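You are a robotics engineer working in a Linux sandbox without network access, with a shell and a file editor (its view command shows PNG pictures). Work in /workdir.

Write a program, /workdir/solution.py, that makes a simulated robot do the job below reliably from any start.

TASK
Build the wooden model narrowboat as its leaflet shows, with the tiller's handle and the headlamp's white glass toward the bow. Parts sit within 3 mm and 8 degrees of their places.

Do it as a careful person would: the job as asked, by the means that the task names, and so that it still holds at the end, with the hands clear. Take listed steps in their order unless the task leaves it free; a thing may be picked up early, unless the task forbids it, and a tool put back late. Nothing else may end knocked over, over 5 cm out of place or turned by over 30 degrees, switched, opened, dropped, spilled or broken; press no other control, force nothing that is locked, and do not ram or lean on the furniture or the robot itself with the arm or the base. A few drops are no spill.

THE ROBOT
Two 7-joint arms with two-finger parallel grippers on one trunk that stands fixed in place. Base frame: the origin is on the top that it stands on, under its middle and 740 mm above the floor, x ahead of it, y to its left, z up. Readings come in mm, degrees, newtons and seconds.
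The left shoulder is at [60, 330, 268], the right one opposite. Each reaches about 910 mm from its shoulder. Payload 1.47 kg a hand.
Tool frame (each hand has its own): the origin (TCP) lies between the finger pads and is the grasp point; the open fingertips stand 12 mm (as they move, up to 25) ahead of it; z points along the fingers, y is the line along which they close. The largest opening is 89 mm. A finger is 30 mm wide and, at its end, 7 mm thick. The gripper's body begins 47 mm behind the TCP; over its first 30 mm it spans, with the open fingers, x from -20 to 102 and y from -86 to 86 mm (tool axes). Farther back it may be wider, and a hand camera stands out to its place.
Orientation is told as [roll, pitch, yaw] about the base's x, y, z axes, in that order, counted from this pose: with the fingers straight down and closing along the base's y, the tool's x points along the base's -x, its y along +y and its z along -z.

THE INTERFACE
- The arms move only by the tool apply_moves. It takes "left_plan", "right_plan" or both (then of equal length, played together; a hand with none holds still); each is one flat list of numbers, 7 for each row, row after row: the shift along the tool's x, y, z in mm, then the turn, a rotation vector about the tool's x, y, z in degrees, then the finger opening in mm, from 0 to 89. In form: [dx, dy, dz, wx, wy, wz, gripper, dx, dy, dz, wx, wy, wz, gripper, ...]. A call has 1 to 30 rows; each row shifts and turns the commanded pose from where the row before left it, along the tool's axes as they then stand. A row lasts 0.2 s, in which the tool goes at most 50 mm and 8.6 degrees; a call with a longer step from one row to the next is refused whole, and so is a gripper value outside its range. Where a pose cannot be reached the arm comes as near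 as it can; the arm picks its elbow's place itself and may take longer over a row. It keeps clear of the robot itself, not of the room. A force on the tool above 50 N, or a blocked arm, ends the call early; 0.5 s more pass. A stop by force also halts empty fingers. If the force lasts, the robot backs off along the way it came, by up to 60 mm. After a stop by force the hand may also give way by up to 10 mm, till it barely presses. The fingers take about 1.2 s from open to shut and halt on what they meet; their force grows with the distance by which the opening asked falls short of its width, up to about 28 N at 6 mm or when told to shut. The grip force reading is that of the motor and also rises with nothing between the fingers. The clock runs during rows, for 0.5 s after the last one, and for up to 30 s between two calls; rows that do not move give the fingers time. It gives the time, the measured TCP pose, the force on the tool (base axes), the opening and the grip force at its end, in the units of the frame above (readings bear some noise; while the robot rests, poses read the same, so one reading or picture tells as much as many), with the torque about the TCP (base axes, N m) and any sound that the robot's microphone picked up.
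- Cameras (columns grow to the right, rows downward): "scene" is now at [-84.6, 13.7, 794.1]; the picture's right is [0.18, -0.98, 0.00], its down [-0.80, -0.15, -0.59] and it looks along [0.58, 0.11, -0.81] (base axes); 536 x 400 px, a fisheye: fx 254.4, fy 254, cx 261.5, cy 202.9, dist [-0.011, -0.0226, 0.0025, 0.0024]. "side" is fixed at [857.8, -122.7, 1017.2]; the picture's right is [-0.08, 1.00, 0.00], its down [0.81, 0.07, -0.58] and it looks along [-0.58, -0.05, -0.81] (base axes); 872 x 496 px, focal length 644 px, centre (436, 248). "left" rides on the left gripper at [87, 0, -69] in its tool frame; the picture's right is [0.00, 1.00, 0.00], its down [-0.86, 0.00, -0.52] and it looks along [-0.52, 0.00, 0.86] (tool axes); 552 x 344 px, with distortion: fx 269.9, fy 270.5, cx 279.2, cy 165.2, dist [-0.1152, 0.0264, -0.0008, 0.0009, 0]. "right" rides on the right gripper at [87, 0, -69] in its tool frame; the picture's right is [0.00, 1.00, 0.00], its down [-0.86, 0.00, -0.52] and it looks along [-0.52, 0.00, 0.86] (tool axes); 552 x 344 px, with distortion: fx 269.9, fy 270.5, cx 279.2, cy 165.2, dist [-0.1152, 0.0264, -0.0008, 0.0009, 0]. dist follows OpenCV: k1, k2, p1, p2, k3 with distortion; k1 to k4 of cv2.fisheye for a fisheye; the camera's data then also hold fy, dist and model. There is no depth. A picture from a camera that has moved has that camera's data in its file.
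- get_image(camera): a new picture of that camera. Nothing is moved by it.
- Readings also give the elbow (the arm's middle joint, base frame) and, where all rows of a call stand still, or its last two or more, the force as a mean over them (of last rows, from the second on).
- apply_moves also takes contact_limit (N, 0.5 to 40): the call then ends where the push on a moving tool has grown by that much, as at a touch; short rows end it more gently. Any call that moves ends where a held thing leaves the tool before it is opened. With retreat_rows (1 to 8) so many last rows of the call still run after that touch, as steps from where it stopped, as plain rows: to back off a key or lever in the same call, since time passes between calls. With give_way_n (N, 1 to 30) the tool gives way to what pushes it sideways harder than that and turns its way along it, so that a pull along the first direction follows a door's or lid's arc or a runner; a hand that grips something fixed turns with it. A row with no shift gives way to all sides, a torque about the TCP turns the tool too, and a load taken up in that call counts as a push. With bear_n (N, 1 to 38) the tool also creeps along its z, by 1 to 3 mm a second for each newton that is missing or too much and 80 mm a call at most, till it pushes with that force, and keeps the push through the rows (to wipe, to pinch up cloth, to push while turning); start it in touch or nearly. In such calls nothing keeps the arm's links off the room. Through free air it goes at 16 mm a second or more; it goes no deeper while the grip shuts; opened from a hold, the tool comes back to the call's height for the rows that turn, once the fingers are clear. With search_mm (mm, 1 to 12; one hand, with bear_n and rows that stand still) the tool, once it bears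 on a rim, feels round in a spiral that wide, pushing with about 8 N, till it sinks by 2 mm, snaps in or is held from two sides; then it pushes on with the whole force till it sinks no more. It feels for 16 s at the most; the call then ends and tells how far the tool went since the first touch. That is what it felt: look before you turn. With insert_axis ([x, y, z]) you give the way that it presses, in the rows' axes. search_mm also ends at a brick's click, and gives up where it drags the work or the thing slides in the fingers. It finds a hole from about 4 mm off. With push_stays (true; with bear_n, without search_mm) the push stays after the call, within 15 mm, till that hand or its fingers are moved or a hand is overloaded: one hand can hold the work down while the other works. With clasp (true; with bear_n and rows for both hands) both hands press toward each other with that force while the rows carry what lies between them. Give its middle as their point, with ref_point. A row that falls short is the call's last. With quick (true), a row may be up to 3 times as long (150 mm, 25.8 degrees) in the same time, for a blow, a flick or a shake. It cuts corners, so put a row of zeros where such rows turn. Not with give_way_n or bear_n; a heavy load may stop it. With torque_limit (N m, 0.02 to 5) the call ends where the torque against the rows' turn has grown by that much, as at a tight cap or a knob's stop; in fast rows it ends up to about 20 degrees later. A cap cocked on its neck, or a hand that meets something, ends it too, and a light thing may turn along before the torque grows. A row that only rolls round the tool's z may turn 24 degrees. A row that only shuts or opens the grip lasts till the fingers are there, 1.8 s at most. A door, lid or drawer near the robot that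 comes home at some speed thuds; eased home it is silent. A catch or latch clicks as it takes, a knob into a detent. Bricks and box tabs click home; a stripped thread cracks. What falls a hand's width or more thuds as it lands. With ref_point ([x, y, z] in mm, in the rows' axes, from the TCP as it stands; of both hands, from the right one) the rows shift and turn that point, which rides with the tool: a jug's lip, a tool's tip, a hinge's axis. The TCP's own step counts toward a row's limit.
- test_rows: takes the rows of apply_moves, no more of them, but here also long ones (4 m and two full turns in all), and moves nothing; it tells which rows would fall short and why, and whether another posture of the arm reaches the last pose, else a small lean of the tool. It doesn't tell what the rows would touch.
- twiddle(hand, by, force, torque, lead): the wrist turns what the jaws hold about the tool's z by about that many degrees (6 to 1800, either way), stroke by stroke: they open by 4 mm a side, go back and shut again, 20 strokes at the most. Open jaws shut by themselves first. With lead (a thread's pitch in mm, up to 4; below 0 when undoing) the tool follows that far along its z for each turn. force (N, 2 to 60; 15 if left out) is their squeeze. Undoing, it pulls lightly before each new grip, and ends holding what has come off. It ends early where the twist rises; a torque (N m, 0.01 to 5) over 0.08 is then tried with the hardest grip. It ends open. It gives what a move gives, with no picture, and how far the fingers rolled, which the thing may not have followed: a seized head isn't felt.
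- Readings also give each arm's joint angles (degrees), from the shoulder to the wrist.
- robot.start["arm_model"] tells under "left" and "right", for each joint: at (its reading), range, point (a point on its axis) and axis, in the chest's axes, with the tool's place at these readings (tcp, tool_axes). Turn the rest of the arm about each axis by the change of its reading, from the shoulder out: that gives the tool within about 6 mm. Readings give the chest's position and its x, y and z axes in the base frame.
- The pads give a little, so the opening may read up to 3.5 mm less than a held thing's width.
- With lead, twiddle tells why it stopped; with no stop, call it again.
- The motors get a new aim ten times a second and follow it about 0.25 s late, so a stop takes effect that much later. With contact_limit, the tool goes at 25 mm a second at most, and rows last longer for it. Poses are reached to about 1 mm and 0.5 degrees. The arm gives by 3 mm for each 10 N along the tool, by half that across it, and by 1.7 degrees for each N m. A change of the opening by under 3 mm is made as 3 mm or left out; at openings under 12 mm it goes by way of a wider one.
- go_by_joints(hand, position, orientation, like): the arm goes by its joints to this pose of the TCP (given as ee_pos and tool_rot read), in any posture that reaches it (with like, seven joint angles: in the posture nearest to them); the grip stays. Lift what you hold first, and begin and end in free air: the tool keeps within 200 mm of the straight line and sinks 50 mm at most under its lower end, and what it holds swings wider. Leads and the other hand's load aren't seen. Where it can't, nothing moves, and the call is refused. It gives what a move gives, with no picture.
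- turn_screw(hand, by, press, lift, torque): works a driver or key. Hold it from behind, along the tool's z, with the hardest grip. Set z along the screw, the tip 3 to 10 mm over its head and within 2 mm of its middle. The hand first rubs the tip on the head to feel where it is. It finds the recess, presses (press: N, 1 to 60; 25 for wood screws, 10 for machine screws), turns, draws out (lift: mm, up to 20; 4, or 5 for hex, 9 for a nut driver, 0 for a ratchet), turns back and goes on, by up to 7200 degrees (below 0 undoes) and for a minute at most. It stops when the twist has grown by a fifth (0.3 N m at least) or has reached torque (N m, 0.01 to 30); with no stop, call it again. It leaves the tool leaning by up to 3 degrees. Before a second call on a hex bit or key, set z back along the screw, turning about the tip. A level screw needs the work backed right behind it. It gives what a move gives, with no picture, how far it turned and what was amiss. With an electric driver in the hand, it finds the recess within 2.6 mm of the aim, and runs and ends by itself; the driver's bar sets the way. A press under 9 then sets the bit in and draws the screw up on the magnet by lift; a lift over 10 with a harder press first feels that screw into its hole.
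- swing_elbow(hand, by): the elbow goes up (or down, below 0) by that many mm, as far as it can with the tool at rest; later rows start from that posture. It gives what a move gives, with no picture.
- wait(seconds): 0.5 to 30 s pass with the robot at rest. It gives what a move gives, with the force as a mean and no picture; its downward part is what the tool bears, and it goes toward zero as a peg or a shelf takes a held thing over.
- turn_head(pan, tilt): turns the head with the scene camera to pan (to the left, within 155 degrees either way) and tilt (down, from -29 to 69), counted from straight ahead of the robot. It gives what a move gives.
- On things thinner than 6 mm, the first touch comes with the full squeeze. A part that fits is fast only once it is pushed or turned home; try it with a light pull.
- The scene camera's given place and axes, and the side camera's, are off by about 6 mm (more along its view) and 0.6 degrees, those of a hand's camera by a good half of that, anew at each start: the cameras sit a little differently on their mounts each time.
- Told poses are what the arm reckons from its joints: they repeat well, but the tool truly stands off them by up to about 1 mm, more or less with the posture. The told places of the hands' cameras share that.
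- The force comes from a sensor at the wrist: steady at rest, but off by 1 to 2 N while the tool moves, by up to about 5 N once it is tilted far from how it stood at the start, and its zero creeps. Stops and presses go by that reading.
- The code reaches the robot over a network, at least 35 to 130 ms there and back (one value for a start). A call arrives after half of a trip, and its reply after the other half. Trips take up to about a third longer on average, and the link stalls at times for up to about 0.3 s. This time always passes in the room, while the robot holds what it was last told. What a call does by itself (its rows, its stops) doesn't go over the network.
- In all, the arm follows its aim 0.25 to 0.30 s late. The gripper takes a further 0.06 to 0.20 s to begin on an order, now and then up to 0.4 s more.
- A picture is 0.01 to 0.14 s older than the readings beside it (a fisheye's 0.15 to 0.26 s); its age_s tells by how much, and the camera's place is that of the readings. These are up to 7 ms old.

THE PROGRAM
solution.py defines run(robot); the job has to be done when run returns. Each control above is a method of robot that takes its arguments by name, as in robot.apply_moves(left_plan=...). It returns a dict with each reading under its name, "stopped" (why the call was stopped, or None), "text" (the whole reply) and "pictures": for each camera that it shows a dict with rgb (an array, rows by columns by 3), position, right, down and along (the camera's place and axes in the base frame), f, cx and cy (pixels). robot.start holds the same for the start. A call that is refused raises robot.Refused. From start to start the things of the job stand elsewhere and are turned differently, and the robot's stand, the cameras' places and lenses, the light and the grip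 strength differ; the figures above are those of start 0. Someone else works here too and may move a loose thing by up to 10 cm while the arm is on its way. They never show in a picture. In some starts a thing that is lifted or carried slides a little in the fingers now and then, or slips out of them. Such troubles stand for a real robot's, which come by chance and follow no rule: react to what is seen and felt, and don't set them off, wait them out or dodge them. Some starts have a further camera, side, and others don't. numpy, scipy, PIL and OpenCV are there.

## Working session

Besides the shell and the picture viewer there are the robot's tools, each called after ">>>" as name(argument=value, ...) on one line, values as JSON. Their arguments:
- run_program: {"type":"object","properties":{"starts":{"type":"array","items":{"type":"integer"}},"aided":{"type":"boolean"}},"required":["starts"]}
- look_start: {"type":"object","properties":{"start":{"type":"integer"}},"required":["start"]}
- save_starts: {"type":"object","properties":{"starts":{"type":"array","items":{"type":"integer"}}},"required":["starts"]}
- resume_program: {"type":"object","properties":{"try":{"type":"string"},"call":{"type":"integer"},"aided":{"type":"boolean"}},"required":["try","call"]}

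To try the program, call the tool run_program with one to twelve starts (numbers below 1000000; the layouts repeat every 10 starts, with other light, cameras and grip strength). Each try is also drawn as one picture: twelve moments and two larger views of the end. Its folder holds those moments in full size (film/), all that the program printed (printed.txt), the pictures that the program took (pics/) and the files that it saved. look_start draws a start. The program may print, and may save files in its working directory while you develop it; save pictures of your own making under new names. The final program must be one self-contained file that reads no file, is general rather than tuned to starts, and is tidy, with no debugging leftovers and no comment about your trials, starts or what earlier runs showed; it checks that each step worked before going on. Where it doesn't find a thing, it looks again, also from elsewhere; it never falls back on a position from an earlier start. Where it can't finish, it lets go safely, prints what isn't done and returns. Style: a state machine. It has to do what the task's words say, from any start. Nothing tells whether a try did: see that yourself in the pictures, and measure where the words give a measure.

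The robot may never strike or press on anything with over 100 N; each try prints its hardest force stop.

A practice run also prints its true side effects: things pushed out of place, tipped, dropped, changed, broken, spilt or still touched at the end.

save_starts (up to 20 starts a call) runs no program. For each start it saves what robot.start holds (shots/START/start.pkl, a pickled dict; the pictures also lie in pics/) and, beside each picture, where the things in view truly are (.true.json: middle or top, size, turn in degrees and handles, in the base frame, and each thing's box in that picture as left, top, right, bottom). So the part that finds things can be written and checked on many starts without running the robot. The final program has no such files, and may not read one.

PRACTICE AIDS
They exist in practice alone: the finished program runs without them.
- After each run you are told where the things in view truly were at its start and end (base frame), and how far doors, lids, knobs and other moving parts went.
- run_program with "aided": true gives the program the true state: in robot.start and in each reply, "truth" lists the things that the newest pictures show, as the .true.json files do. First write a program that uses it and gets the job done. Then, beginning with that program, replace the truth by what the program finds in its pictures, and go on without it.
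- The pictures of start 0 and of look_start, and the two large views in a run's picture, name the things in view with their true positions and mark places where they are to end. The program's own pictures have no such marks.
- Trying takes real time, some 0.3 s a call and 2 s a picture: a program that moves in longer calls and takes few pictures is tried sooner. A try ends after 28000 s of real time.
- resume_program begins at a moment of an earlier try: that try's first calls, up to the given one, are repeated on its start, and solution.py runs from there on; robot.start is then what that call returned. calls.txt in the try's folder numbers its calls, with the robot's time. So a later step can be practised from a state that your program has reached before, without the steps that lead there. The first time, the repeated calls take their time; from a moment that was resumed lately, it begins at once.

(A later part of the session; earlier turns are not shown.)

```bash
cd /workdir && awk '{c=substr($2,2)+0} c>=455&&c<=552' runs/042_start268/log.txt | grep -v shown | cut -c1-200
```

```text
  783 c455 held 0.16 [-0.11 0.65 -0.11] [0.07 -0.47 0.07] 
  784 c455 boat 0.97 58 <270.25 189.66 -0.01 | 0.07 0.12 -89.31>
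  789 c459 held 0.14 [-0.12 0.63 -0.12] [0.00 -0.65 0.00] 
  790 c459 boat 0.83 163 <270.38 189.60 -0.09 | -0.01 0.04 -89.34>
  790 c459 == INSERT water can t=792
  792 c460 after settle [0.27 0.25 11.13] 0.24
  794 c461 descended [-0.17 0.19 -0.03] [-1.30 -3.70 6.80]
  795 c462 == RELEASE water can t=798
  798 c464 == CHECK water can t=801
  800 c466 boat 0.87 229 <270.42 190.13 0.48 | 0.11 0.03 -89.64>
  801 c466 examine water can 1 0.71 (2.00 2.78)
  802 c466 check [-1.03 -0.45 -1.18] (1.37 2.90)
  802 c466 == CHOOSE water can t=802
  802 c466 == CHOOSE water can t=802
  802 c466 == PLAN vent t=802
  813 c466 plan vent@[404.90 -150.80 13.60]t42m0.71 right 48.88 seat 20 45.00 2.57
  813 c466 == APPROACH vent t=802
  818 c470 == GRASP vent t=811
  820 c472 sight 0.89 [405.02 -149.59 12.31] (1.77 2.53)
  823 c476 sight 0.33 [405.39 -149.75 12.95] (0.76 1.80)
  824 c477 shut 20.00 20 [0.40 1.20 0.00]
  825 c478 == CARRY vent t=820
  836 c489 == ALIGN vent t=839
  838 c491 held 0.24 [0.45 0.43 0.45] [0.05 -0.75 0.00] 
  838 c491 boat 0.76 706 <269.34 190.27 0.11 | 0.06 -0.13 -89.54>
  842 c495 held 0.22 [0.54 0.19 0.54] [0.04 -0.56 -0.01] 
  842 c495 boat 0.75 1374 <269.48 190.28 0.18 | 0.06 -0.18 -89.55>
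  843 c495 == INSERT vent t=845
  843 c496 after settle [0.17 -0.01 11.12] 0.11
  845 c497   stopped apply_moves stopped in row 11 (right hand): the force on the tool changed by as much as was asked; the commanded pose now lies on the row's line, as far along as the tool got
  845 c497 descended [-0.83 0.58 3.12] [-0.10 -0.60 1.40]
  847 c498 pushed [-1.96 0.49 2.33]
  848 c499 == RELEASE vent t=852
  850 c501 == CHECK vent t=857
  851 c503 boat 0.77 711 <269.47 190.12 0.13 | 0.05 -0.10 -89.53>
  851 c503 examine vent 1 0.87 (1.80 8.34)
  862 c513 boat 0.69 1958 <269.23 189.96 0.59 | -0.05 -0.06 -89.61>
  863 c513 examine vent 3 0.56 (3.30 9.32)
  863 c513 check [-2.46 0.08 -1.60] (2.56 9.43)
  863 c513 == CHOOSE vent t=873
  863 c513 == RELOCATE vent t=873
  902 c523 find boat 0.48 ((0.66 4474) (0.47 4636)) <269.44 189.25 0.00 | 0.02 -0.12 -89.29>
  903 c523 == TAKE_STOCK vent t=892
  905 c523 stock 15 (vent@[160.60 -282.30 11.40]t3m0.92 vent@[269.30 227.00 87.60]t9m0.00) missing ()
  905 c523 == CHOOSE vent t=892
  905 c523 == PLAN vent t=892
  915 c523 plan vent@[269.30 227.00 87.60]t9m0.00 right 53.98 seat 20 15.00 24.48
  915 c523 == APPROACH vent t=892
  919 c525 == GRASP vent t=906
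  920 c527 sight 0.53 [267.71 225.93 87.32] (1.97 0.38)
  924 c531 sight 0.31 [267.63 225.97 88.36] (1.05 1.01)
  925 c532 shut 23.20 20 [0.10 1.00 0.50]
  925 c532 TROUBLE the fingers did not shut squarely on the vent
  925 c532 == RECOVER vent t=914
  926 c534 == CHOOSE vent t=917
  926 c534 == SEARCH vent t=917
  942 c541 boat 0.57 2592 <269.50 188.61 0.28 | 0.06 -0.33 -89.39>
  942 c541 == TAKE_STOCK vent t=929
  986 c551 inspect [268.47 220.59 97.13] vent 3 vent@[270.00 224.60 92.70]t58m0.77
  986 c551 stock 15 (vent@[160.60 -282.30 11.40]t3m0.92 vent@[270.00 224.60 92.70]t58m0.77) missing ()
  986 c551 == CHOOSE vent t=949
  986 c551 == PLAN vent t=949
 1302 c551 plan vent@[160.60 -282.30 11.40]t3m0.92 left 773.67 detour 20 45.00 45.00
 1302 c551 == APPROACH vent t=949
```

```bash
cd /workdir && cat src/g_grasp.py
```

```text
# ---------------------------------------------------------------- planning how to move a part

PAD_SETBACK = 1.4  # the pads end this far behind the fingertips
STAND_OFF, LIFT, HOVER = 55.0, 45.0, 14.0
REGRASP = 15.0  # the cost of taking a part once more


@dataclasses.dataclass(eq=False)
class Hold:
    """A way to hold a part."""
    flaw: float
    pinch: Pinch  # None for shifting it with shut fingers
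    tool: np.ndarray  # the tool's pose in the part's frame
    feel: float = 0.0  # how far shut fingers feel downward for it from there


@dataclasses.dataclass(eq=False)
class Stop:
    """One end of a plan: where the part is, and how the arm works there."""
    cost: float
    pose: np.ndarray
    opening: float
    way: np.ndarray  # the direction in which the open fingers get clear of the part
    posture: np.ndarray = None


@dataclasses.dataclass(eq=False)
class Plan:
    """How one arm takes a part and where it sets it down."""
    cost: float
    arm: Arm
    hold: Hold
    take: Stop
    leave: Stop
    inserted: bool  # whether the part goes into its seat, and not only to a handier place

    def tool(self, stop):
        return stop.pose @ self.hold.tool


def loosened(width):
    """The opening at which a part that is so wide is let go."""
    return width + np.clip(0.6 * width, 4.8, 8)


def finger_places(pinch, axes, floors):
    """Yields how poorly and where the tool, turned to `axes` in the part's frame, can grip a pinch.

    After the best place come others, to either side of it and less deep, for where room is short.
    `floors` lists the planes, as upward direction and level, that the fingertips have to stay above.
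    """
    least, most = np.array(pinch.least, float), np.array(pinch.most, float)
    middle, sides = (least + most) / 2, most - least > 1
    patch = np.stack(np.meshgrid(*map(np.linspace, least, most, np.where(sides, 27 // sides.sum() ** 2 + 2, 1))), -1)
    patch = (patch.reshape(-1, 3) - middle) @ axes
    tips = np.mgrid[-16:16.1:1, 0:1, -14:22:0.5].reshape(3, -1).T
    behind = tips[:, None, 2] - PAD_SETBACK - patch[:, 2]
    inside = np.minimum(PAD_HALF_WIDTH - abs(tips[:, None, 0] - patch[:, 0]), np.minimum(behind, PAD_LENGTH - behind))
    covered = np.clip(inside / 3, 0, 1).mean(1)
    span = covered ** (1 / sides.sum()) * np.linalg.norm(most - least)
    half = np.array([PAD_HALF_WIDTH, pinch.width / 2 + 7, 0])
    heights = np.array([(middle + tips @ axes.T) @ up - abs(up @ axes) @ half - level for up, level in floors])
    flaws = 160 / (span + 1e-6) + 10 * (1 - covered) + 0.4 * (np.clip(4.5 - heights, 0, None) ** 2).sum(0)
    flaws[(heights.min(0) < 1) | (span < 3)] = np.inf
    flaws += 0.1 * abs(tips[:, 0]) + 0.05 * tips[:, 2]
    aside, _, deeper = (tips - tips[flaws.argmin()]).T
    for penalty, allowed in ((0, True), (14, aside >= 5), (14, aside <= -5), (14, deeper <= -10)):
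        costs = np.where(allowed, flaws + penalty, np.inf)
        if costs.min() < flaws.min() + 30:
            yield costs.min(), frame(middle + axes @ (tips[costs.argmin()] - Z * tip_reach(pinch.width)), axes)


def floor_under(kind, pose):
    """The plane that a part rests on, in its own frame: upward direction and level."""
    sunk = pose[2, 2] > 0.99 and pose[2, 3] > BOARD_HEIGHT - 3
    return pose[2, :3], 0.0 if sunk else (kind.shape.corners @ pose[2, :3]).min()


def holds(pinches, floors):
    """Yields the ways to hold a part that goes from one floor to another."""
    (up, _), (later_up, _) = floors
    for pinch in pinches:
        if abs(pinch.axis @ up) < 0.75 and abs(pinch.axis @ later_up) < 0.45:
            for side, lean in itertools.product((1, -1), range(-75, 76, 15)):
                ahead = carry(turn(pinch.axis * lean), unit(pinch.axis * (up @ pinch.axis) - up))
                if ahead @ later_up < 0.03:
                    axes = np.c_[np.cross(side * pinch.axis, ahead), side * pinch.axis, ahead]
                    for flaw, tool in finger_places(pinch, axes, floors + pinch.ledges):
                        yield Hold(5 * pinch.flaw + flaw, pinch, tool)


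def rough_pinches(kind, pose):
    """Pinches from all round, square to its faces or not: good enough to bring a part into the open."""
    shape, up = kind.shape, pose[2, :3]
    half = abs(up) * np.ptp(shape.corners @ up) / 2
    for heading in range(0, 180, 15):
        axis, across = (carry(turn(Z * heading), [X, Y]) @ pose[:3, :3])
        points = shape.skin - shape.centre
        reach = points[abs(points @ across) < PAD_HALF_WIDTH + 2] @ axis
        middle = shape.centre + axis * (reach.min() + reach.max()) / 2
        if np.ptp(reach) < WIDEST - 10:
            yield Pinch(axis, np.ptp(reach), middle - half, middle + half, 8, rough=True)


def unhandiness(tool, aiming=False):
    """A cost for how far a tool leans, and for how flat its camera looks at what it holds or is `aiming` at."""
    elevation = 90 - angle_between(tool[:3, :3] @ CAMERA_PLACE, Z)
    if elevation < 4 and aiming:
        return np.inf
    return (angle_between(tool[:3, 2], -Z) / 17) ** 2 + 0.6 * max(0, 37 - elevation)


def crowding(tools, opening, solids, wanted=6.0):
    """A cost for how little room the hand has in some poses, floors aside; infinite where it would touch."""
    blades, body = hand_points(round(opening))
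    hand, spare, tight = np.vstack([blades, body]), np.repeat([0, 3], [len(blades), len(body)]), []
    for tool in tools:
        points = carry(tool, hand)
        gaps = points[:, 2] - spare
        if gaps.min() < 0.5 or (gaps := clearance(solids, points, 9) - spare).min() < 0.5:
            return np.inf
        tight.append(points[gaps < wanted])
    tight = np.vstack(tight)
    return 1.5 * max(0, wanted - clearance(solids, tight + 3.5 * Z, 9).min()) ** 1.5 if len(tight) else 0.0


def along(tool, way, distances):
    return [frame(way * distance) @ tool for distance in distances]


def cheapest(choices):
    return min(filter(None, choices), key=lambda choice: choice.cost, default=None)


class Site:
    """Poses of a part, all with the same side up, any of which will do as one end of a plan."""

    def __init__(self, shape, poses, judge):
        self.poses, self.stops = poses, {}
        solids = functools.cache(lambda k: moved(shape.solids, poses[k]))
        self.judge = functools.cache(lambda k, hold: judge(poses[k], solids(k), hold))


class Planner:
    """Finds the handiest way to bring a loose part to its seat, or else to where that is possible."""

    def __init__(self, bench, thing, seat, barred):
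        self.bench, self.kind, self.barred = bench, thing.kind, barred
        self.pose = rested(thing.kind, thing.pose)
        self.solids, self.coarse = bench.surroundings(thing), bench.obstacles(thing)
        self.clutter = TRUNK + [solid for solid in self.coarse if self.kind is not ROOF or solid not in bench.holders]
        self.seat = self.target([seat @ spin for spin in self.kind.turns])
        # A square peg also goes in askew, and its part can then be taken again from above.
        self.askew = [self.target([seat @ spin]) for spin in QUARTERS[1:] if self.kind in (TILLER, LAMP)]
        self.podiums = [self.target(poses) for poses in self.podium_poses()]
        self.sockets = self.seat, *self.askew
        self.reseating = functools.cache(lambda site: self.best(self.source(site.poses[0]), self.seat, patience=1))
        self.known_holds = {}

    def podium_poses(self):
        """Yields where to put a bow board that lies flat, so that it can then be taken in a way that seats it.

        Laid on the narrow bow, it lets the fingers reach down beside it. Else it is stood on its peg.
        """
        hull, built = self.bench.hull.pose, [part.kind for part in self.bench.built]
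        if self.kind is BOW_BOARD and LAMP not in built:
            yield from ([hull @ frame((162, 0, DECK + 4)) @ turn(Y * 90) @ spin] for spin in self.kind.turns)
        if self.kind is BOW_BOARD and ROOF in built:
            for x, level in (145, DECK), (48, ROOF_TOP):
                yield [hull @ flat(x, 0, heading, level + 9) for heading in range(0, 360, 15)]

    def taking(self, pose, own, hold):
        """The Stop for taking the part, whose solids are `own`, and the tool poses that it needs; or None."""
        tool, width = pose @ hold.tool, hold.pinch.width
        path = along(tool, -tool[:3, 2], (0, 18, 36, STAND_OFF))
        for spare, penalty in ((7.5, 0), (4, 6)):
            opening = min(width + 2 * spare, WIDEST)
            cost = penalty + crowding(path, opening, self.solids + own, min(spare, 6))
            if cost < np.inf and (cost := cost + crowding(along(tool, Z, (0, 15, 30)), width, self.solids, 4)) < np.inf:
                return Stop(cost, pose, opening, -tool[:3, 2]), [path[-1], tool, raised(tool, LIFT)]
        return None

    def leaving(self, pose, own, hold):
        """The same for setting the part down."""
        tool, opening = pose @ hold.tool, loosened(hold.pinch.width)
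        cost = crowding(along(tool, Z, (0, 12, 25)), hold.pinch.width, self.solids)
        for way in (unit(Z - tool[:3, 2]), -tool[:3, 2], Z) if cost < np.inf else ():
            path = along(tool, way, (0, 10, 22, 36, STAND_OFF))
            stop = Stop(cost + crowding(path, opening, self.solids + own, 3.5), pose, opening, way)
            if stop.cost < np.inf:
                return stop, [raised(tool, LIFT), tool, path[-1]]
        return None

    def alike(self, pose):
        """The pose, and the others that an upright round part cannot be told from."""
        upright = self.kind.folds == ROUND and abs(pose[2, 2]) > 0.9999
        return [pose @ spin for spin in self.kind.turns] if upright else [pose]

    def source(self, pose, rough=False):
        return Site(self.kind.shape, [pose] if rough else self.alike(pose), self.taking)

    def target(self, poses):
        return Site(self.kind.shape, poses, self.leaving)

    def stops(self, arm, site, hold, most, postures):
        """Yields stops at up to so many poses of a site, the likeliest first, in up to so many postures each."""
        tools, tries = np.array(site.poses) @ hold.tool, most + 8
        for k in np.argsort(arm.strains(tools)) if len(tools) > 2 else range(len(tools)):
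            barred = any(who is arm and max(gap_between(tools[k], other)) < 8 for who, other in self.barred)
            if most and tries and not barred and site.judge(k, hold):
                stop, path = site.judge(k, hold)
                found = arm.postures(path, self.coarse, stop.opening)[:postures]
                most, tries = most - bool(found), tries - 1
                for cost, posture in found:
                    yield dataclasses.replace(stop, cost=stop.cost + 0.25 * cost, posture=posture)

    def options(self, source, target, pinches):
        """The holds for going from one site to another, each with its least cost, cheapest first."""
        start, end = source.poses[0], target.poses[0]
        floors = floor_under(self.kind, start), floor_under(self.kind, end)
        headroom = round(min(floors[0][1] + start[2, 3], 20))  # beside a narrow support, the fingers can go lower
        key = tuple(pinches), headroom, tuple(np.hstack([*floors[0], *floors[1]]).round(2))
        if key not in self.known_holds:
            self.known_holds[key] = list(holds(pinches, floors))
            if headroom > 8 and start[2, 2] < 0.99:
                self.known_holds[key] += holds(pinches, ((floors[0][0], floors[0][1] - headroom), floors[1]))
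        aiming = target in self.sockets
        options = [(hold.flaw + unhandiness(start @ hold.tool) + unhandiness(end @ hold.tool, aiming), hold)
                   for hold in self.known_holds[key]]
        return sorted((option for option in options if option[0] < np.inf), key=lambda option: option[0])

    def best(self, source, target, pinches=None, patience=4):
        """The best plan from one site to another, or None."""
        plans = []
        for least, hold in self.options(source, target, pinches or self.kind.pinches):
            if len(plans) >= patience or any(plan.cost < least + 10 for plan in plans):
                break
            for arm in self.bench.arms:
                key = arm, hold
                for site in source, target:
                    if key not in site.stops and all(end.stops.get(key, True) for end in (source, target)):
                        site.stops[key] = cheapest(self.stops(arm, site, hold, 2, 1))
                take, leave = source.stops.get(key), target.stops.get(key)
                if take and leave:
                    cost = least + take.cost + leave.cost + 2 * (arm is not self.bench.active)
                    plans.append(Plan(cost, arm, hold, take, leave, target in self.sockets))
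        return cheapest(plans)

    def onto_boat(self, pose, patience):
        """The best plan from a pose to the seat, or failing that to where it is upright on the boat; or None."""
        source = self.source(pose)
        plan = self.best(source, self.seat, patience=patience)
        if plan or (pose[2, 2] > 0.99 and pose[2, 3] > DECK - 5):
            return plan
        return cheapest(dataclasses.replace(plan, cost=plan.cost + REGRASP + self.reseating(site).cost)
                        for site in self.askew + self.podiums
                        if self.reseating(site) and (plan := self.best(source, site, patience=patience)))

    def clearings(self):
        """Open places on the table, the roomiest and handiest first."""
        right, left = self.bench.span
        spots = np.mgrid[120:481:15, max(right + 30, -420):min(left - 15, 420):15, 8:9].reshape(3, -1).T
        axis = spots + np.outer((-1, -0.5, 0, 0.5, 1), Y)[:, None] * max(0, self.kind.shape.radius - 38)
        room = np.minimum(clearance(self.clutter, axis, 150, -np.inf),
                          clearance(self.bench.background(), axis + 70 * Z, 150, -np.inf)).min(0)
        columns = np.min([np.linalg.norm(spots - arm.column[0], axis=1) for arm in self.bench.arms], axis=0)
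        distance = np.linalg.norm(spots - self.pose[:3, 3], axis=1)
        worth = np.minimum(room, 110) + 0.4 * np.minimum(columns, 290) - 0.03 * distance
        worth[room < min(self.kind.shape.radius + 14, 50)] = -np.inf
        for _ in range(4):
            if worth.max() > -np.inf:
                spot = spots[worth.argmax()]
                yield spot * [1, 1, 0]
                worth[np.linalg.norm(spots - spot, axis=1) < 110] = -np.inf

    def has_room(self, pose):
        points = carry(pose, self.kind.shape.edge[::3])
        right, left = self.bench.span
        brim = max(30, 0.8 * self.kind.shape.radius)
        return (clearance(self.clutter, points, 15, -np.inf).min() > 10
                and right - brim < points[:, 1].min() and points[:, 1].max() < left + brim)

    def shifts(self):
        """Yields ways to put the part down elsewhere: its site now, the pinches, and its pose as let go and after."""
        kind, sides = self.kind, [Thing(self.kind, rest).pose for rest in self.kind.stands]
        tilts = [min(angle_between(carry(spin, side[2, :3]), self.pose[2, :3]) for spin in kind.turns)
                 for side in sides]
        same = kind.grounded(self.pose) if min(tilts) < 1 else sides[np.argmin(tilts)]
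        source = self.source(self.pose)
        yield source, kind.pinches, same, same
        yield from ((source, kind.pinches, side, side) for side, tilt in zip(sides, tilts) if tilt > min(tilts))
        for topple in kind.topples:
            before = kind.lying(topple.before)
            after = kind.grounded(swing(before[:3, :3] @ topple.after, -Z) @ before)
            yield source, topple.pinches, Thing(kind, before).pose, Thing(kind, after).pose
        yield self.source(self.pose, rough=True), tuple(rough_pinches(kind, self.pose)), same, same

    def detour(self):
        """A plan that brings the part to where it can be seated from.

        Failing that, one that leaves it more upright, or at least in the open and turned another way.
        """
        plans, spots, random = [], list(self.clearings()), self.bench.active.random
        for source, pinches, *sides in self.shifts():
            before, after = (frame(-carry(side, self.kind.shape.centre) * [1, 1, 0]) @ side for side in sides)

            def plan_to(places, patience=4):
                poses = [place @ before for place in places]
                return poses and self.best(source, self.target(poses), pinches, patience)

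            for spot in spots:
                places = [flat(*spot[:2], heading) for heading in random.permutation(range(0, 360, 30))]
                places = [place for place in places if self.has_room(place @ after)]
                if not (plan := plan_to(places[:2], 1) or plan_to(places, 1)):
                    continue
                plans.append(dataclasses.replace(plan, cost=plan.cost + random.uniform(1000, 1040) - 300 * after[2, 2]))
                sequels = [sequel.cost if (sequel := self.onto_boat(place @ after, 1)) else np.inf for place in places]
                handy = ([*itertools.compress(places, np.less(sequels, min(sequels) + more))] for more in (12, 60))
                if plan := next(filter(None, map(plan_to, handy)), None):
                    plans.append(dataclasses.replace(plan, cost=plan.cost + REGRASP + min(sequels)))
                    break
            if any(plan.cost < 190 for plan in plans):
                break
        return cheapest(plans)

    def ways_out(self, lengths):
        """The few shifts over the table that bring the part furthest into the open."""
        (right, left), shape = self.bench.span, self.kind.shape
        skin = carry(self.pose, shape.skin[::len(shape.skin) // 300 + 1])

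        def openness(shift):
            gaps = clearance(self.solids, skin + np.linspace(0 * Z, shift, 9)[:, None], FAR, -np.inf)
            x, y, _ = carry(self.pose, shape.centre) + shift
            outside = max(0, 60 - x, right - y, y - left)
            above = clearance(self.solids, skin + shift + 70 * Z, FAR, -np.inf)
            return ((gaps[-1] + above).mean() / 2 - 100 * (gaps.min() < min(gaps[0].min(), 1.5) - 1) - outside
                    - 0.03 * np.linalg.norm(shift))

        headings = yaw_of(self.bench.hull.pose) + np.arange(0, 360, 15)
        shifts = [max((carry(turn(Z * heading), X * length) for length in lengths), key=openness)
                  for heading in headings]
        return sorted(shifts, key=openness)[:-4:-1]

    def presses(self):
        """Yields shifts, each with the holds in which the shut fingertips press on the part and draw it along."""
        skin, centre = carry(self.pose, self.kind.shape.skin), carry(self.pose, self.kind.shape.centre)
        top = skin[np.argmax(skin[:, 2] - 0.35 * np.linalg.norm((skin - centre)[:, :2], axis=1))]
        leans = [0 * Y] + [axis * angle for angle in (15, -15, 30, -30, 45, -45, 60, -60) for axis in (Y, X)]
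        lengths = [24 if self.kind.folds == ROUND else 40]  # a round part soon rolls out
        for shift, lean in itertools.product(self.ways_out(lengths), leans):
            yield shift, [self.shut_on(top, turn(Z * heading) @ tool_pose((0, 0, 0), lean), 8)
                          for heading in range(0, 360, 30)]

    def pushes(self):
        """The same for pushing it from behind."""
        skin, centre = carry(self.pose, self.kind.shape.skin), carry(self.pose, self.kind.shape.centre)
        for shift, lean in itertools.product(self.ways_out((40,) if self.kind.small else (50, 90, 130)), (0, 20, 40)):
            way, side = unit(shift), unit(np.cross(Z, shift))
            rear = ((skin - centre)[abs((skin - centre) @ side) < PAD_HALF_WIDTH] @ way).min()
            tip = centre + way * (rear - 20) - Z * min(12, centre[2] - skin[:, 2].min() - 2.5)
            upright = frame((0, 0, 0), np.c_[way, side, Z]) @ turn(Y * -lean)
            yield shift + 8 * way, [self.shut_on(tip, upright @ spin @ tool_pose((0, 0, 0), 0 * Z), 0)
                                    for spin in QUARTERS]

    def shut_on(self, point, facing, feel):
        """The hold with shut fingers that are turned as `facing` is and have their lowest spot at a point."""
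        lowest = np.sign(-facing[2, :3].round(3)) * (PAD_HALF_WIDTH, 7, tip_reach(0))
        return Hold(0, None, inverse(self.pose) @ frame(point) @ facing @ frame(-lowest), feel)

    def drag(self):
        """A plan to shift a part that cannot be gripped toward the open, with shut fingers; or None."""
        manners = [self.presses(), self.pushes()]
        for shift, choices in itertools.chain(*manners[::1 if self.kind.small and len(self.barred) % 3 < 2 else -1]):
            def judge(pose, own, hold):
                path = along(pose @ hold.tool, shift, (0, 0.25, 0.5, 0.75, 1))
                path = [raised(path[0], STAND_OFF), *path, raised(path[-1], STAND_OFF)]
                cost = crowding(path, 0, self.solids, 4) + (0 if hold.feel else crowding(path[:2], 0, own, 2))
                return (Stop(cost, pose, 0, Z), path) if cost < np.inf else None

            site, goal = Site(self.kind.shape, [self.pose], judge), frame(shift) @ self.pose
            plans = [Plan(stop.cost, arm, hold, stop, dataclasses.replace(stop, pose=goal), False)
                     for arm in self.bench.arms for hold in choices for stop in self.stops(arm, site, hold, 1, 1)]
            if plans:
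                return cheapest(plans)
        return None

    def shorten(self, plan):
        """Chooses the plan's ends so that the part is carried a short way. Returns whether there is a way."""
        arm, hold = plan.arm, plan.hold
        sites = (self.source(plan.take.pose, hold.pinch.rough),
                 self.target([plan.leave.pose @ spin for spin in self.kind.turns[:ROUND if plan.inserted else 1]]))
        ends = [[stop, *self.stops(arm, site, hold, 10, 3)] for stop, site in zip((plan.take, plan.leave), sites)]

        def effort(pair):
            return pair[0].cost + pair[1].cost + 0.1 * Router.SWEEP @ abs(pair[0].posture - pair[1].posture)

        plan.take, plan.leave = min(itertools.product(*ends), key=effort)
        lifted = arm.chain.solve(raised(plan.tool(plan.take), LIFT), plan.take.posture, rounds=8)[0][0]
        hand = hand_outline(hold.pinch.width, carry(inverse(hold.tool), self.kind.shape.edge[::4]))
        return Router(arm, lifted, plan.leave.posture, self.coarse, hand).route(200) is not None

    def plan(self):
        with self.bench.planning():
            for _ in range(4):
                plan = self.onto_boat(self.pose, 4)
                if not plan or plan.cost > 130:
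                    plan = cheapest([plan, self.detour()])
                if not plan:
                    plugged = self.kind.tippy and self.pose[2, 2] > 0.99
                    return None if plugged else self.drag()
                if self.shorten(plan):
                    return plan
                self.barred.append((plan.arm, plan.tool(plan.leave)))
                for site in *self.sockets, *self.podiums:
                    site.stops.clear()
        return None
```

```bash
cd /workdir && awk '{c=substr($2,2)+0} c>=466&&c<=552' runs/042_start268/log.txt | grep -B1 shown | grep -v '^--' | cut -c1-90 | paste - - | awk '{print $2,$3,$4,$5,$NF}'; cat dev/ov.py; cat src/f_bench.py
```

```text
c466 boat 0.87 229 o055
c466 examine water can o056
c472 sight 0.89 [405.02 o057
c476 sight 0.33 [405.39 o058
c491 held 0.24 [0.45 o059
c491 boat 0.76 706 o060
c495 held 0.22 [0.54 o061
c495 boat 0.75 1374 o062
c503 boat 0.77 711 o063
c503 examine vent 1 o064
c513 boat 0.69 1958 o065
c513 examine vent 3 o066
c523 find boat 0.48 o067
c527 sight 0.53 [267.71 o068
c531 sight 0.31 [267.63 o069
c541 boat 0.57 2592 o070
"""ov.py RUN n n n ... -> v/a.png ; CROP=x0,y0,x1,y1 (in 3x px) W=cols"""
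import sys,glob,cv2,os,numpy as np
d=glob.glob(f'/workdir/runs/{sys.argv[1]}*')[0]; ims=[]
x0,y0,x1,y1=map(int,os.environ.get('CROP','0,0,1656,1032').split(',')); cols=int(os.environ.get('W',2))
for n in sys.argv[2:]:
    f=glob.glob(f'{d}/o{int(n):03d}_*')[0]; im=cv2.imread(f)[y0:y1,x0:x1]; s=min(1,1500/cols/im.shape[1])
    im=cv2.resize(im,None,fx=s,fy=s,interpolation=cv2.INTER_AREA); cv2.putText(im,os.path.basename(f)[1:-4],(4,16),0,.55,(0,255,255),2); ims.append(im)
ims+=[0*ims[0]]*(-len(ims)%cols)
cv2.imwrite('/workdir/v/a.png',np.vstack([np.hstack(ims[k:k+cols]) for k in range(0,len(ims),cols)]))


# ---------------------------------------------------------------- the bench

WALLS = [box((-900, -520), (-1400, 1400), (0, 1500), GREY)] + [  # nothing is known about the room beyond these
    box((-900, 1400), (side * 930, side * 1400), (0, 1500), GREY) for side in (-1, 1)]
# Places to look at from high up, on a hand's own side: x, y, the bearings to try, and the elevation.
SURVEYS = (((410, 130, (0, -30), 70), (430, 400, (0, 30, -30), 73),
            (120, 480, (180, 150, -150, 120, -120), 65), (130, 130, (180, 150, -150), 70)),
           ((470, 250, (40, 70, 10), 65), (500, 0, (-20, 0), 60), (300, 560, (90, 60, 120), 70),
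            (40, 460, (-150, 180, -120), 60), (60, 170, (150, 180, 120), 55), (270, 0, (-90, -60, -120), 80)))
# Views of the hull that tell how a camera sits: place along the hull, distance, bearing, elevation.
CALIBRATION = ((-130, 190, 0, 80), (-130, 170, -90, 50), (130, 190, 0, 45), (130, 170, 90, 60), (0, 260, 180, 65),
               (130, 210, 50, 75), (-130, 210, -50, 68), (0, 240, 90, 72), (0, 240, -90, 72))


class Bench:
    """The arms, what is known to be on the table, and the looking that keeps this knowledge fresh."""

    def __init__(self, robot):
        self.robot, readings = robot, dict(robot.start)
        self.arms = [Arm(robot, hand, readings) for hand in HANDS]
        self.cameras = {arm: Camera(robot.start["pictures"][arm.hand], arm.pose) for arm in self.arms}
        for arm, mate in zip(self.arms, self.arms[::-1]):
            arm.mate = mate
        self.active = self.arms[0]
        self.fixtures = {}
        self.loose, self.built, self.holders = [], [], []
        self.seated = set()  # the steps that are done
        self.span = -330, 330  # how far to each side the table is known to reach
        self.calibrated = set()

    # -- what is where

    @property
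    def hull(self):
        return self.fixtures[HULL]

    def things(self, without=None):
        return [thing for thing in [*self.fixtures.values(), *self.built, *self.loose] if thing is not without]

    def missing(self):
        known = [thing.kind for thing in self.things()]
        return [kind for kind in PARTS if known.count(kind) < kind.count]

    def seat(self, step):
        _, x, z = STEPS[step]
        return self.hull.pose @ frame((x, 0, z))

    def in_seat(self, step, pose, leniency=1.0):
        apart, askew = difference(STEPS[step][0], pose, self.seat(step))
        return apart < 2.8 * leniency and askew < 8 * leniency

    def place_boat(self, pose):
        self.fixtures[HULL] = Thing(HULL, pose)
        self.built = [Thing(STEPS[step][0], self.seat(step)) for step in sorted(self.seated)]

    def background(self):
        """Solids that stand for the leaflet and for the other people's things behind it."""
        if LEAFLET not in self.fixtures:
            return [box((385, 900), (-420, 420), (0, 275), GREY), box((600, 1200), (-450, 450), (0, 600), GREY)]
        foot, wide = self.fixtures[LEAFLET].pose, (-214, 214)
        return moved([Solid(slab((-4, 200), wide, 0), slab((148, 200), wide, 268), GREY),
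                      box((200, 700), (-330, 330), (0, 600), GREY), box((145, 700), (-900, 900), (0, 50), GREY)], foot)

    def obstacles(self, without=None):
        """Coarse solids for planning the arms' ways."""
        solids = [thing.bounds for thing in self.things(without) if thing.kind is not LEAFLET]
        return solids + self.holders + self.background() + WALLS

    def surroundings(self, without=None):
        """Fine solids for planning where the fingers go."""
        return solids_of(self.things(without)) + self.holders + self.background() + TRUNK

    # -- taking turns

    @contextlib.contextmanager
    def planning(self):
        """Within this, each arm plans as if its mate were out of the way."""
        for arm in self.arms:
            arm.taken_as_parked = True
        try:
            yield
        finally:
            for arm in self.arms:
                arm.taken_as_parked = False

    def park(self, arm):
        if gap_between(arm.pose, arm.park_pose)[0] > 10:
            solids = self.obstacles()
            if not (arm.travel(arm.park_pose, PARK_JOINTS, solids) or arm.go(arm.park_pose, solids)):
                raise Trouble(f"the {arm.hand} arm found no way to its resting place")

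    def use(self, arm):
        self.park(arm.mate)
        self.active = arm

    # -- looking

    def snap(self, arm):
        arm.rest()
        picture = self.robot.get_image(camera=arm.hand)["pictures"][arm.hand]
        return View(picture, self.cameras[arm], arm.opening)

    def standpoints(self, arm, target, distance, bearings, elevation):
        """The ways in which an arm can look at a place: cost, bearing, pose and posture of each."""
        solids, found = self.obstacles(), []
        screens = TRUNK + (self.background() if LEAFLET in self.fixtures else [])
        with self.planning():
            for bearing in bearings:
                pose = camera_pose(np.array(target, float), distance, bearing, elevation)
                eye = carry(pose, CAMERA_PLACE)
                if cast(screens, eye, unit(target - eye)[None])[0][0] < distance - 25:
                    continue
                postures = arm.postures([pose], solids, WIDEST)
                if postures and (arm.margins(postures[0][1], solids, hand_outline(WIDEST)) > (6, 16, CRUISE + 6)).all():
                    found.append((postures[0][0], bearing, pose, postures[0][1]))
        return sorted(found, key=lambda standpoint: standpoint[0])

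    def view_from(self, arm, pose, posture):
        """The view from a standpoint with the fingers wide open, or None if there is no way to it."""
        self.use(arm)
        if not arm.travel(pose, posture, self.obstacles()):
            return None
        if arm.grip < WIDEST:
            arm.set_grip(WIDEST)
        return self.snap(arm)

    def look(self, arm, target, distance, bearings, elevation):
        """A list with one view of a place from the best of some bearings, or an empty one."""
        for _, _, pose, posture in self.standpoints(arm, target, distance, bearings, elevation):
            if view := self.view_from(arm, pose, posture):
                return [view]
        return []

    def circle(self, target, distance, count, first=0):
        """Yields views of a place from well different sides, with the arm that gets round it best."""
        def spread(standpoint, taken):
            apart = min((abs((standpoint[1] - other[1] + 180) % 360 - 180) for other in taken), default=110)
            return min(apart, 110) - 0.4 * standpoint[0]

        tours = []
        for arm in self.arms:
            standpoints = []
            for farther, elevation in (0, 56), (0, 72), (40, 45), (40, 60), (85, 42), (40, 85), (85, 60), (85, 85):
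                if len({bearing for cost, bearing, _, _ in standpoints if cost < 90}) < 2 * count:
                    found = self.standpoints(arm, target, distance + farther, range(first, first + 360, 30), elevation)
                    standpoints += [(cost + farther / 2, *rest) for cost, *rest in found]
            taken, worth = [], 25.0 * (arm is self.active)
            while standpoints and len(taken) < count + 2:
                best = max(range(len(standpoints)), key=lambda k: spread(standpoints[k], taken))
                worth += max(spread(standpoints[best], taken), 5) * (len(taken) < count)
                taken.append(standpoints.pop(best))
            tours.append((worth * bool(taken), arm, sorted(taken[:count], key=lambda s: s[3][6]) + taken[count:]))
        for _, arm, tour in sorted(tours, key=lambda tour: -tour[0]):
            left = count
            for _, _, pose, posture in tour:
                if left and (view := self.view_from(arm, pose, posture)):
                    left -= 1
                    yield view
            if left < count:
                return

    def survey(self, arm, number):
        """Views of an arm's side of the table; each number of survey looks from other places."""
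        views = []
        for x, y, bearings, elevation in SURVEYS[number % 2]:
            x, y, veer = np.array([x, y, 0]) + arm.random.uniform(-50, 50, 3) * (number > 1)
            views += self.look(arm, np.array([x, arm.side * y, 0]), 430, arm.side * np.add(bearings, veer), elevation)
        return views

    def find_fixtures(self, kinds, views):
        for kind in kinds:
            thing = self.fixtures.get(kind) or find_fixture(kind, views, self.things())
            if thing:
                self.fixtures[kind] = thing

    def track_boat(self, views, level, screens=(), reaches=(7, 4.5, 3, 2, 1.5, 1.5)):
        """Fits the boat to some views, by what carries the seats on that level. False if they show it gone."""
        steps = [step for step in self.seated if not STEPS[step][0].small and (
            level < ROOF_TOP or STEPS[step][0] is ROOF)]
        guide = Shape(seated_solids(steps) + hull_solids() * (level < ROOF_TOP), 3, 10)
        screens = [*screens, *solids_of(thing for thing in self.built if thing.kind.small)]
        pose = self.hull.pose
        fit = refine(guide, flat(*pose[:2, 3], yaw_of(pose)), views,
                     stiffness((2, 2, 0.7), (0.2, 0.2, 0.6)), screens, reaches, start=pose)
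        LOG("boat", fit.support, fit.points, fit.pose)
        SHOW("boat", views[-1], [(guide, fit.pose)], screens)
        if fit.support > 0.45:
            self.place_boat(fit.pose)
        return fit.support > 0.45 or fit.points < 25

    def find_boat(self, views):
        """Finds the boat anew, with what is built on it. Returns whether much of its outline bears that out."""
        boat = Kind("boat", Shape(HULL.shape.solids + seated_solids(self.seated), 4, 3000), ())
        thing = find_fixture(boat, views, [thing for thing in self.fixtures.values() if thing.kind is not HULL])
        if thing is None:
            return False
        fits = [refine(boat.shape, pose, views, stiffness((8, 8, 0.3), (0.1, 0.1, 2)), (), (11, 7, 4.5, 3, 2, 1.5))
                for pose in flat(*thing.pose[:2, 3], yaw_of(thing.pose)) @ QUARTERS[::2]]
        fit = max(fits, key=lambda fit: fit.support)
        LOG("find boat", thing.merit, [(fit.support, fit.points) for fit in fits], fit.pose)
        SHOW("findboat", views[-1], [(boat.shape, fit.pose)])
        if fit.support < 0.55 or fit.points < 400:
            return False
        self.place_boat(fit.pose)
        return True

    def calibrate(self, arm):
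        """Finds how a hand's camera sits on its mount, from several views of the hull."""
        views = []
        for x, distance, bearing, elevation in CALIBRATION:
            if len(views) < 5:
                bearings = arm.side * bearing + np.array([0, 25, -25])
                views += self.look(arm, carry(self.hull.pose, (x, 0, DECK)), distance, bearings, elevation)
        if len(views) < 3:
            raise Trouble(f"the {arm.hand} camera got too few views of the hull")
        camera, fits = self.cameras[arm], []
        for spin in QUARTERS[::2]:  # from afar, bow and stern can be mistaken
            level = flat(*self.hull.pose[:2, 3], yaw_of(self.hull.pose)) @ spin
            fit = refine(HULL.shape, level, views, stiffness((8, 8, 0.3), (0.1, 0.1, 2)),
                         reaches=(14, 11, 9, 7, 5, 3, 2, 1.5, 1.5), calibrate=True)
            fits.append((fit, camera.offset))
            camera.offset = np.eye(4)
        LOG("calibration", len(views), *[fit.support for fit, _ in fits])
        fit, offset = max(fits, key=lambda pair: pair[0].support)
        if fit.support < 0.55:
            del self.fixtures[HULL]
            raise Trouble(f"the {arm.hand} camera's views of the hull do not agree")
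        camera.offset = offset
        self.place_boat(fit.pose)
        self.calibrated.add(arm)

    def examine(self, thing, views, level=None):
        """The pose of a thing near where it is believed, or None. With a level, the boat is fitted there as well."""
        shape, screens = thing.kind.shape, solids_of(self.things(thing))
        if not views:
            return None
        if level is not None:
            self.track_boat(views, level, thing.solids)
        belief = stiffness(1.5, 3) + depth_belief(views[0], thing.centre, 0.3) * (len(views) == 1)
        guesses = [thing.pose] + [thing.pose @ spin for spin in thing.kind.lookalikes if len(views) > 2]
        poses = [refine(shape, guess, views, belief, screens, (6, 4, 2.5, 1.5, 1.5)).pose for guess in guesses]
        merit, pose = max(((merit_of(shape, pose, views, screens) - 0.05 * (pose is not poses[0]), pose)
                           for pose in poses), key=lambda pair: pair[0])
        LOG("examine", thing.kind, len(views), merit, difference(thing.kind, pose, thing.pose))
        SHOW("examine", views[-1], [(shape, pose)], screens)
        return pose if merit > 0.4 else None

    def astray(self):
        """Looks along the boat. Returns the steps whose fitting is not seen in its seat, each with that fitting."""
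        doubtful = [step for step in sorted(self.seated) if STEPS[step][0].small]
        for x, distance, first in ((-105, 230, 0), (90, 230, 0), (-105, 190, 15), (90, 190, 15)):
            near = [step for step in doubtful if (STEPS[step][1] < 0) == (x < 0)]
            views = list(self.circle(carry(self.hull.pose, (x, 0, ROOF_LEVEL)), distance, 3, first)) if near else []
            if views and self.track_boat(views, DECK):
                for step, thing in zip(sorted(self.seated), self.built):
                    pose = self.examine(thing, seeing(views, thing.kind, thing.pose)) if step in near else None
                    if pose is not None and self.in_seat(step, pose, 1.25):
                        doubtful.remove(step)
        return [(step, thing) for step, thing in zip(sorted(self.seated), self.built) if step in doubtful]

    def note(self, thing):
        """Takes a part as lying loose; where the roof is first seen, its rest is under it."""
        self.loose = [other for other in self.loose if not thing.overlaps(other)] + [thing]
        self.span = min(self.span[0], thing.centre[1]), max(self.span[1], thing.centre[1])
        if thing.kind is ROOF and not self.holders:
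            self.holders = moved(roof_rest_solids(), flat(*thing.centre[:2], yaw_of(thing.pose)))

    def confirm(self, views, spot):
        """Corrects or drops the records of the large parts near a place: a falling part may have hit them."""
        for thing in list(self.loose):
            if not thing.kind.small and np.linalg.norm(thing.centre - spot) < thing.kind.shape.radius + 100:
                pose = self.examine(thing, seeing(views, thing.kind, thing.pose))
                self.loose.remove(thing)
                self.loose += [] if pose is None else [Thing(thing.kind, pose)]

    def inspect(self, spot, likely):
        """Looks closely at a place and notes the missing part that lies there, if one does."""
        kinds, views = [kind for kind in self.missing() if kind.small] if likely.small else [likely], []
        for view in self.circle(spot, 175 if likely.small else 170 + likely.shape.radius / 2, 3):
            views.append(view)
            remainder = Remainder(view, self.things())
            if len(views) == 1 and likely.small and all(remainder.denies(kind, spot) for kind in kinds):
                return
        thing = identify(kinds, views, self.things(), spot) if views else None
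        LOG("inspect", spot, likely, len(views), thing)
        if thing:
            self.note(thing)

    def take_stock(self, views, visits=14):
        """Notes the missing parts that some views from afar show, going close to each small or doubtful one."""
        self.find_fixtures(FIXTURES, views)
        guesses, visited = [], []
        for thing in discover([kind for kind in self.missing() if not kind.small], views, self.things()):
            if thing.merit > CERTAIN and abs(thing.pose[2, :3]).max() > 0.995:
                self.note(thing)
            else:
                guesses.append((2 + thing.merit, thing.centre, thing.kind))
        while len(visited) < visits and self.missing():
            remainders, here = [Remainder(view, self.things()) for view in views], self.active.pose[:3, 3]
            spots = guesses + [(fit - (kind in (CHIMNEY, ROOF)) - (spot[0] > 570), spot, kind)
                               for kind in self.missing() for fit, _, _, spot in sightings(kind, remainders)]
            spots = [(fit - np.linalg.norm(spot - here) / 1500, spot, kind) for fit, spot, kind in spots
                     if kind in self.missing() and all(
                         np.linalg.norm(spot - other) > max(25, kind.shape.radius / 2) for other, sought in visited
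                         if sought is kind or (sought.small and kind.small))]
            if not spots:
                break
            visited.append(max(spots, key=lambda spot: spot[0])[1:])
            self.inspect(*visited[-1])
```

```bash
cd /workdir && CROP=500,350,1200,1000 W=4 python dev/ov.py 042_start268 57 58 59 61 64 66 68 69
```

```text
(no output)
```

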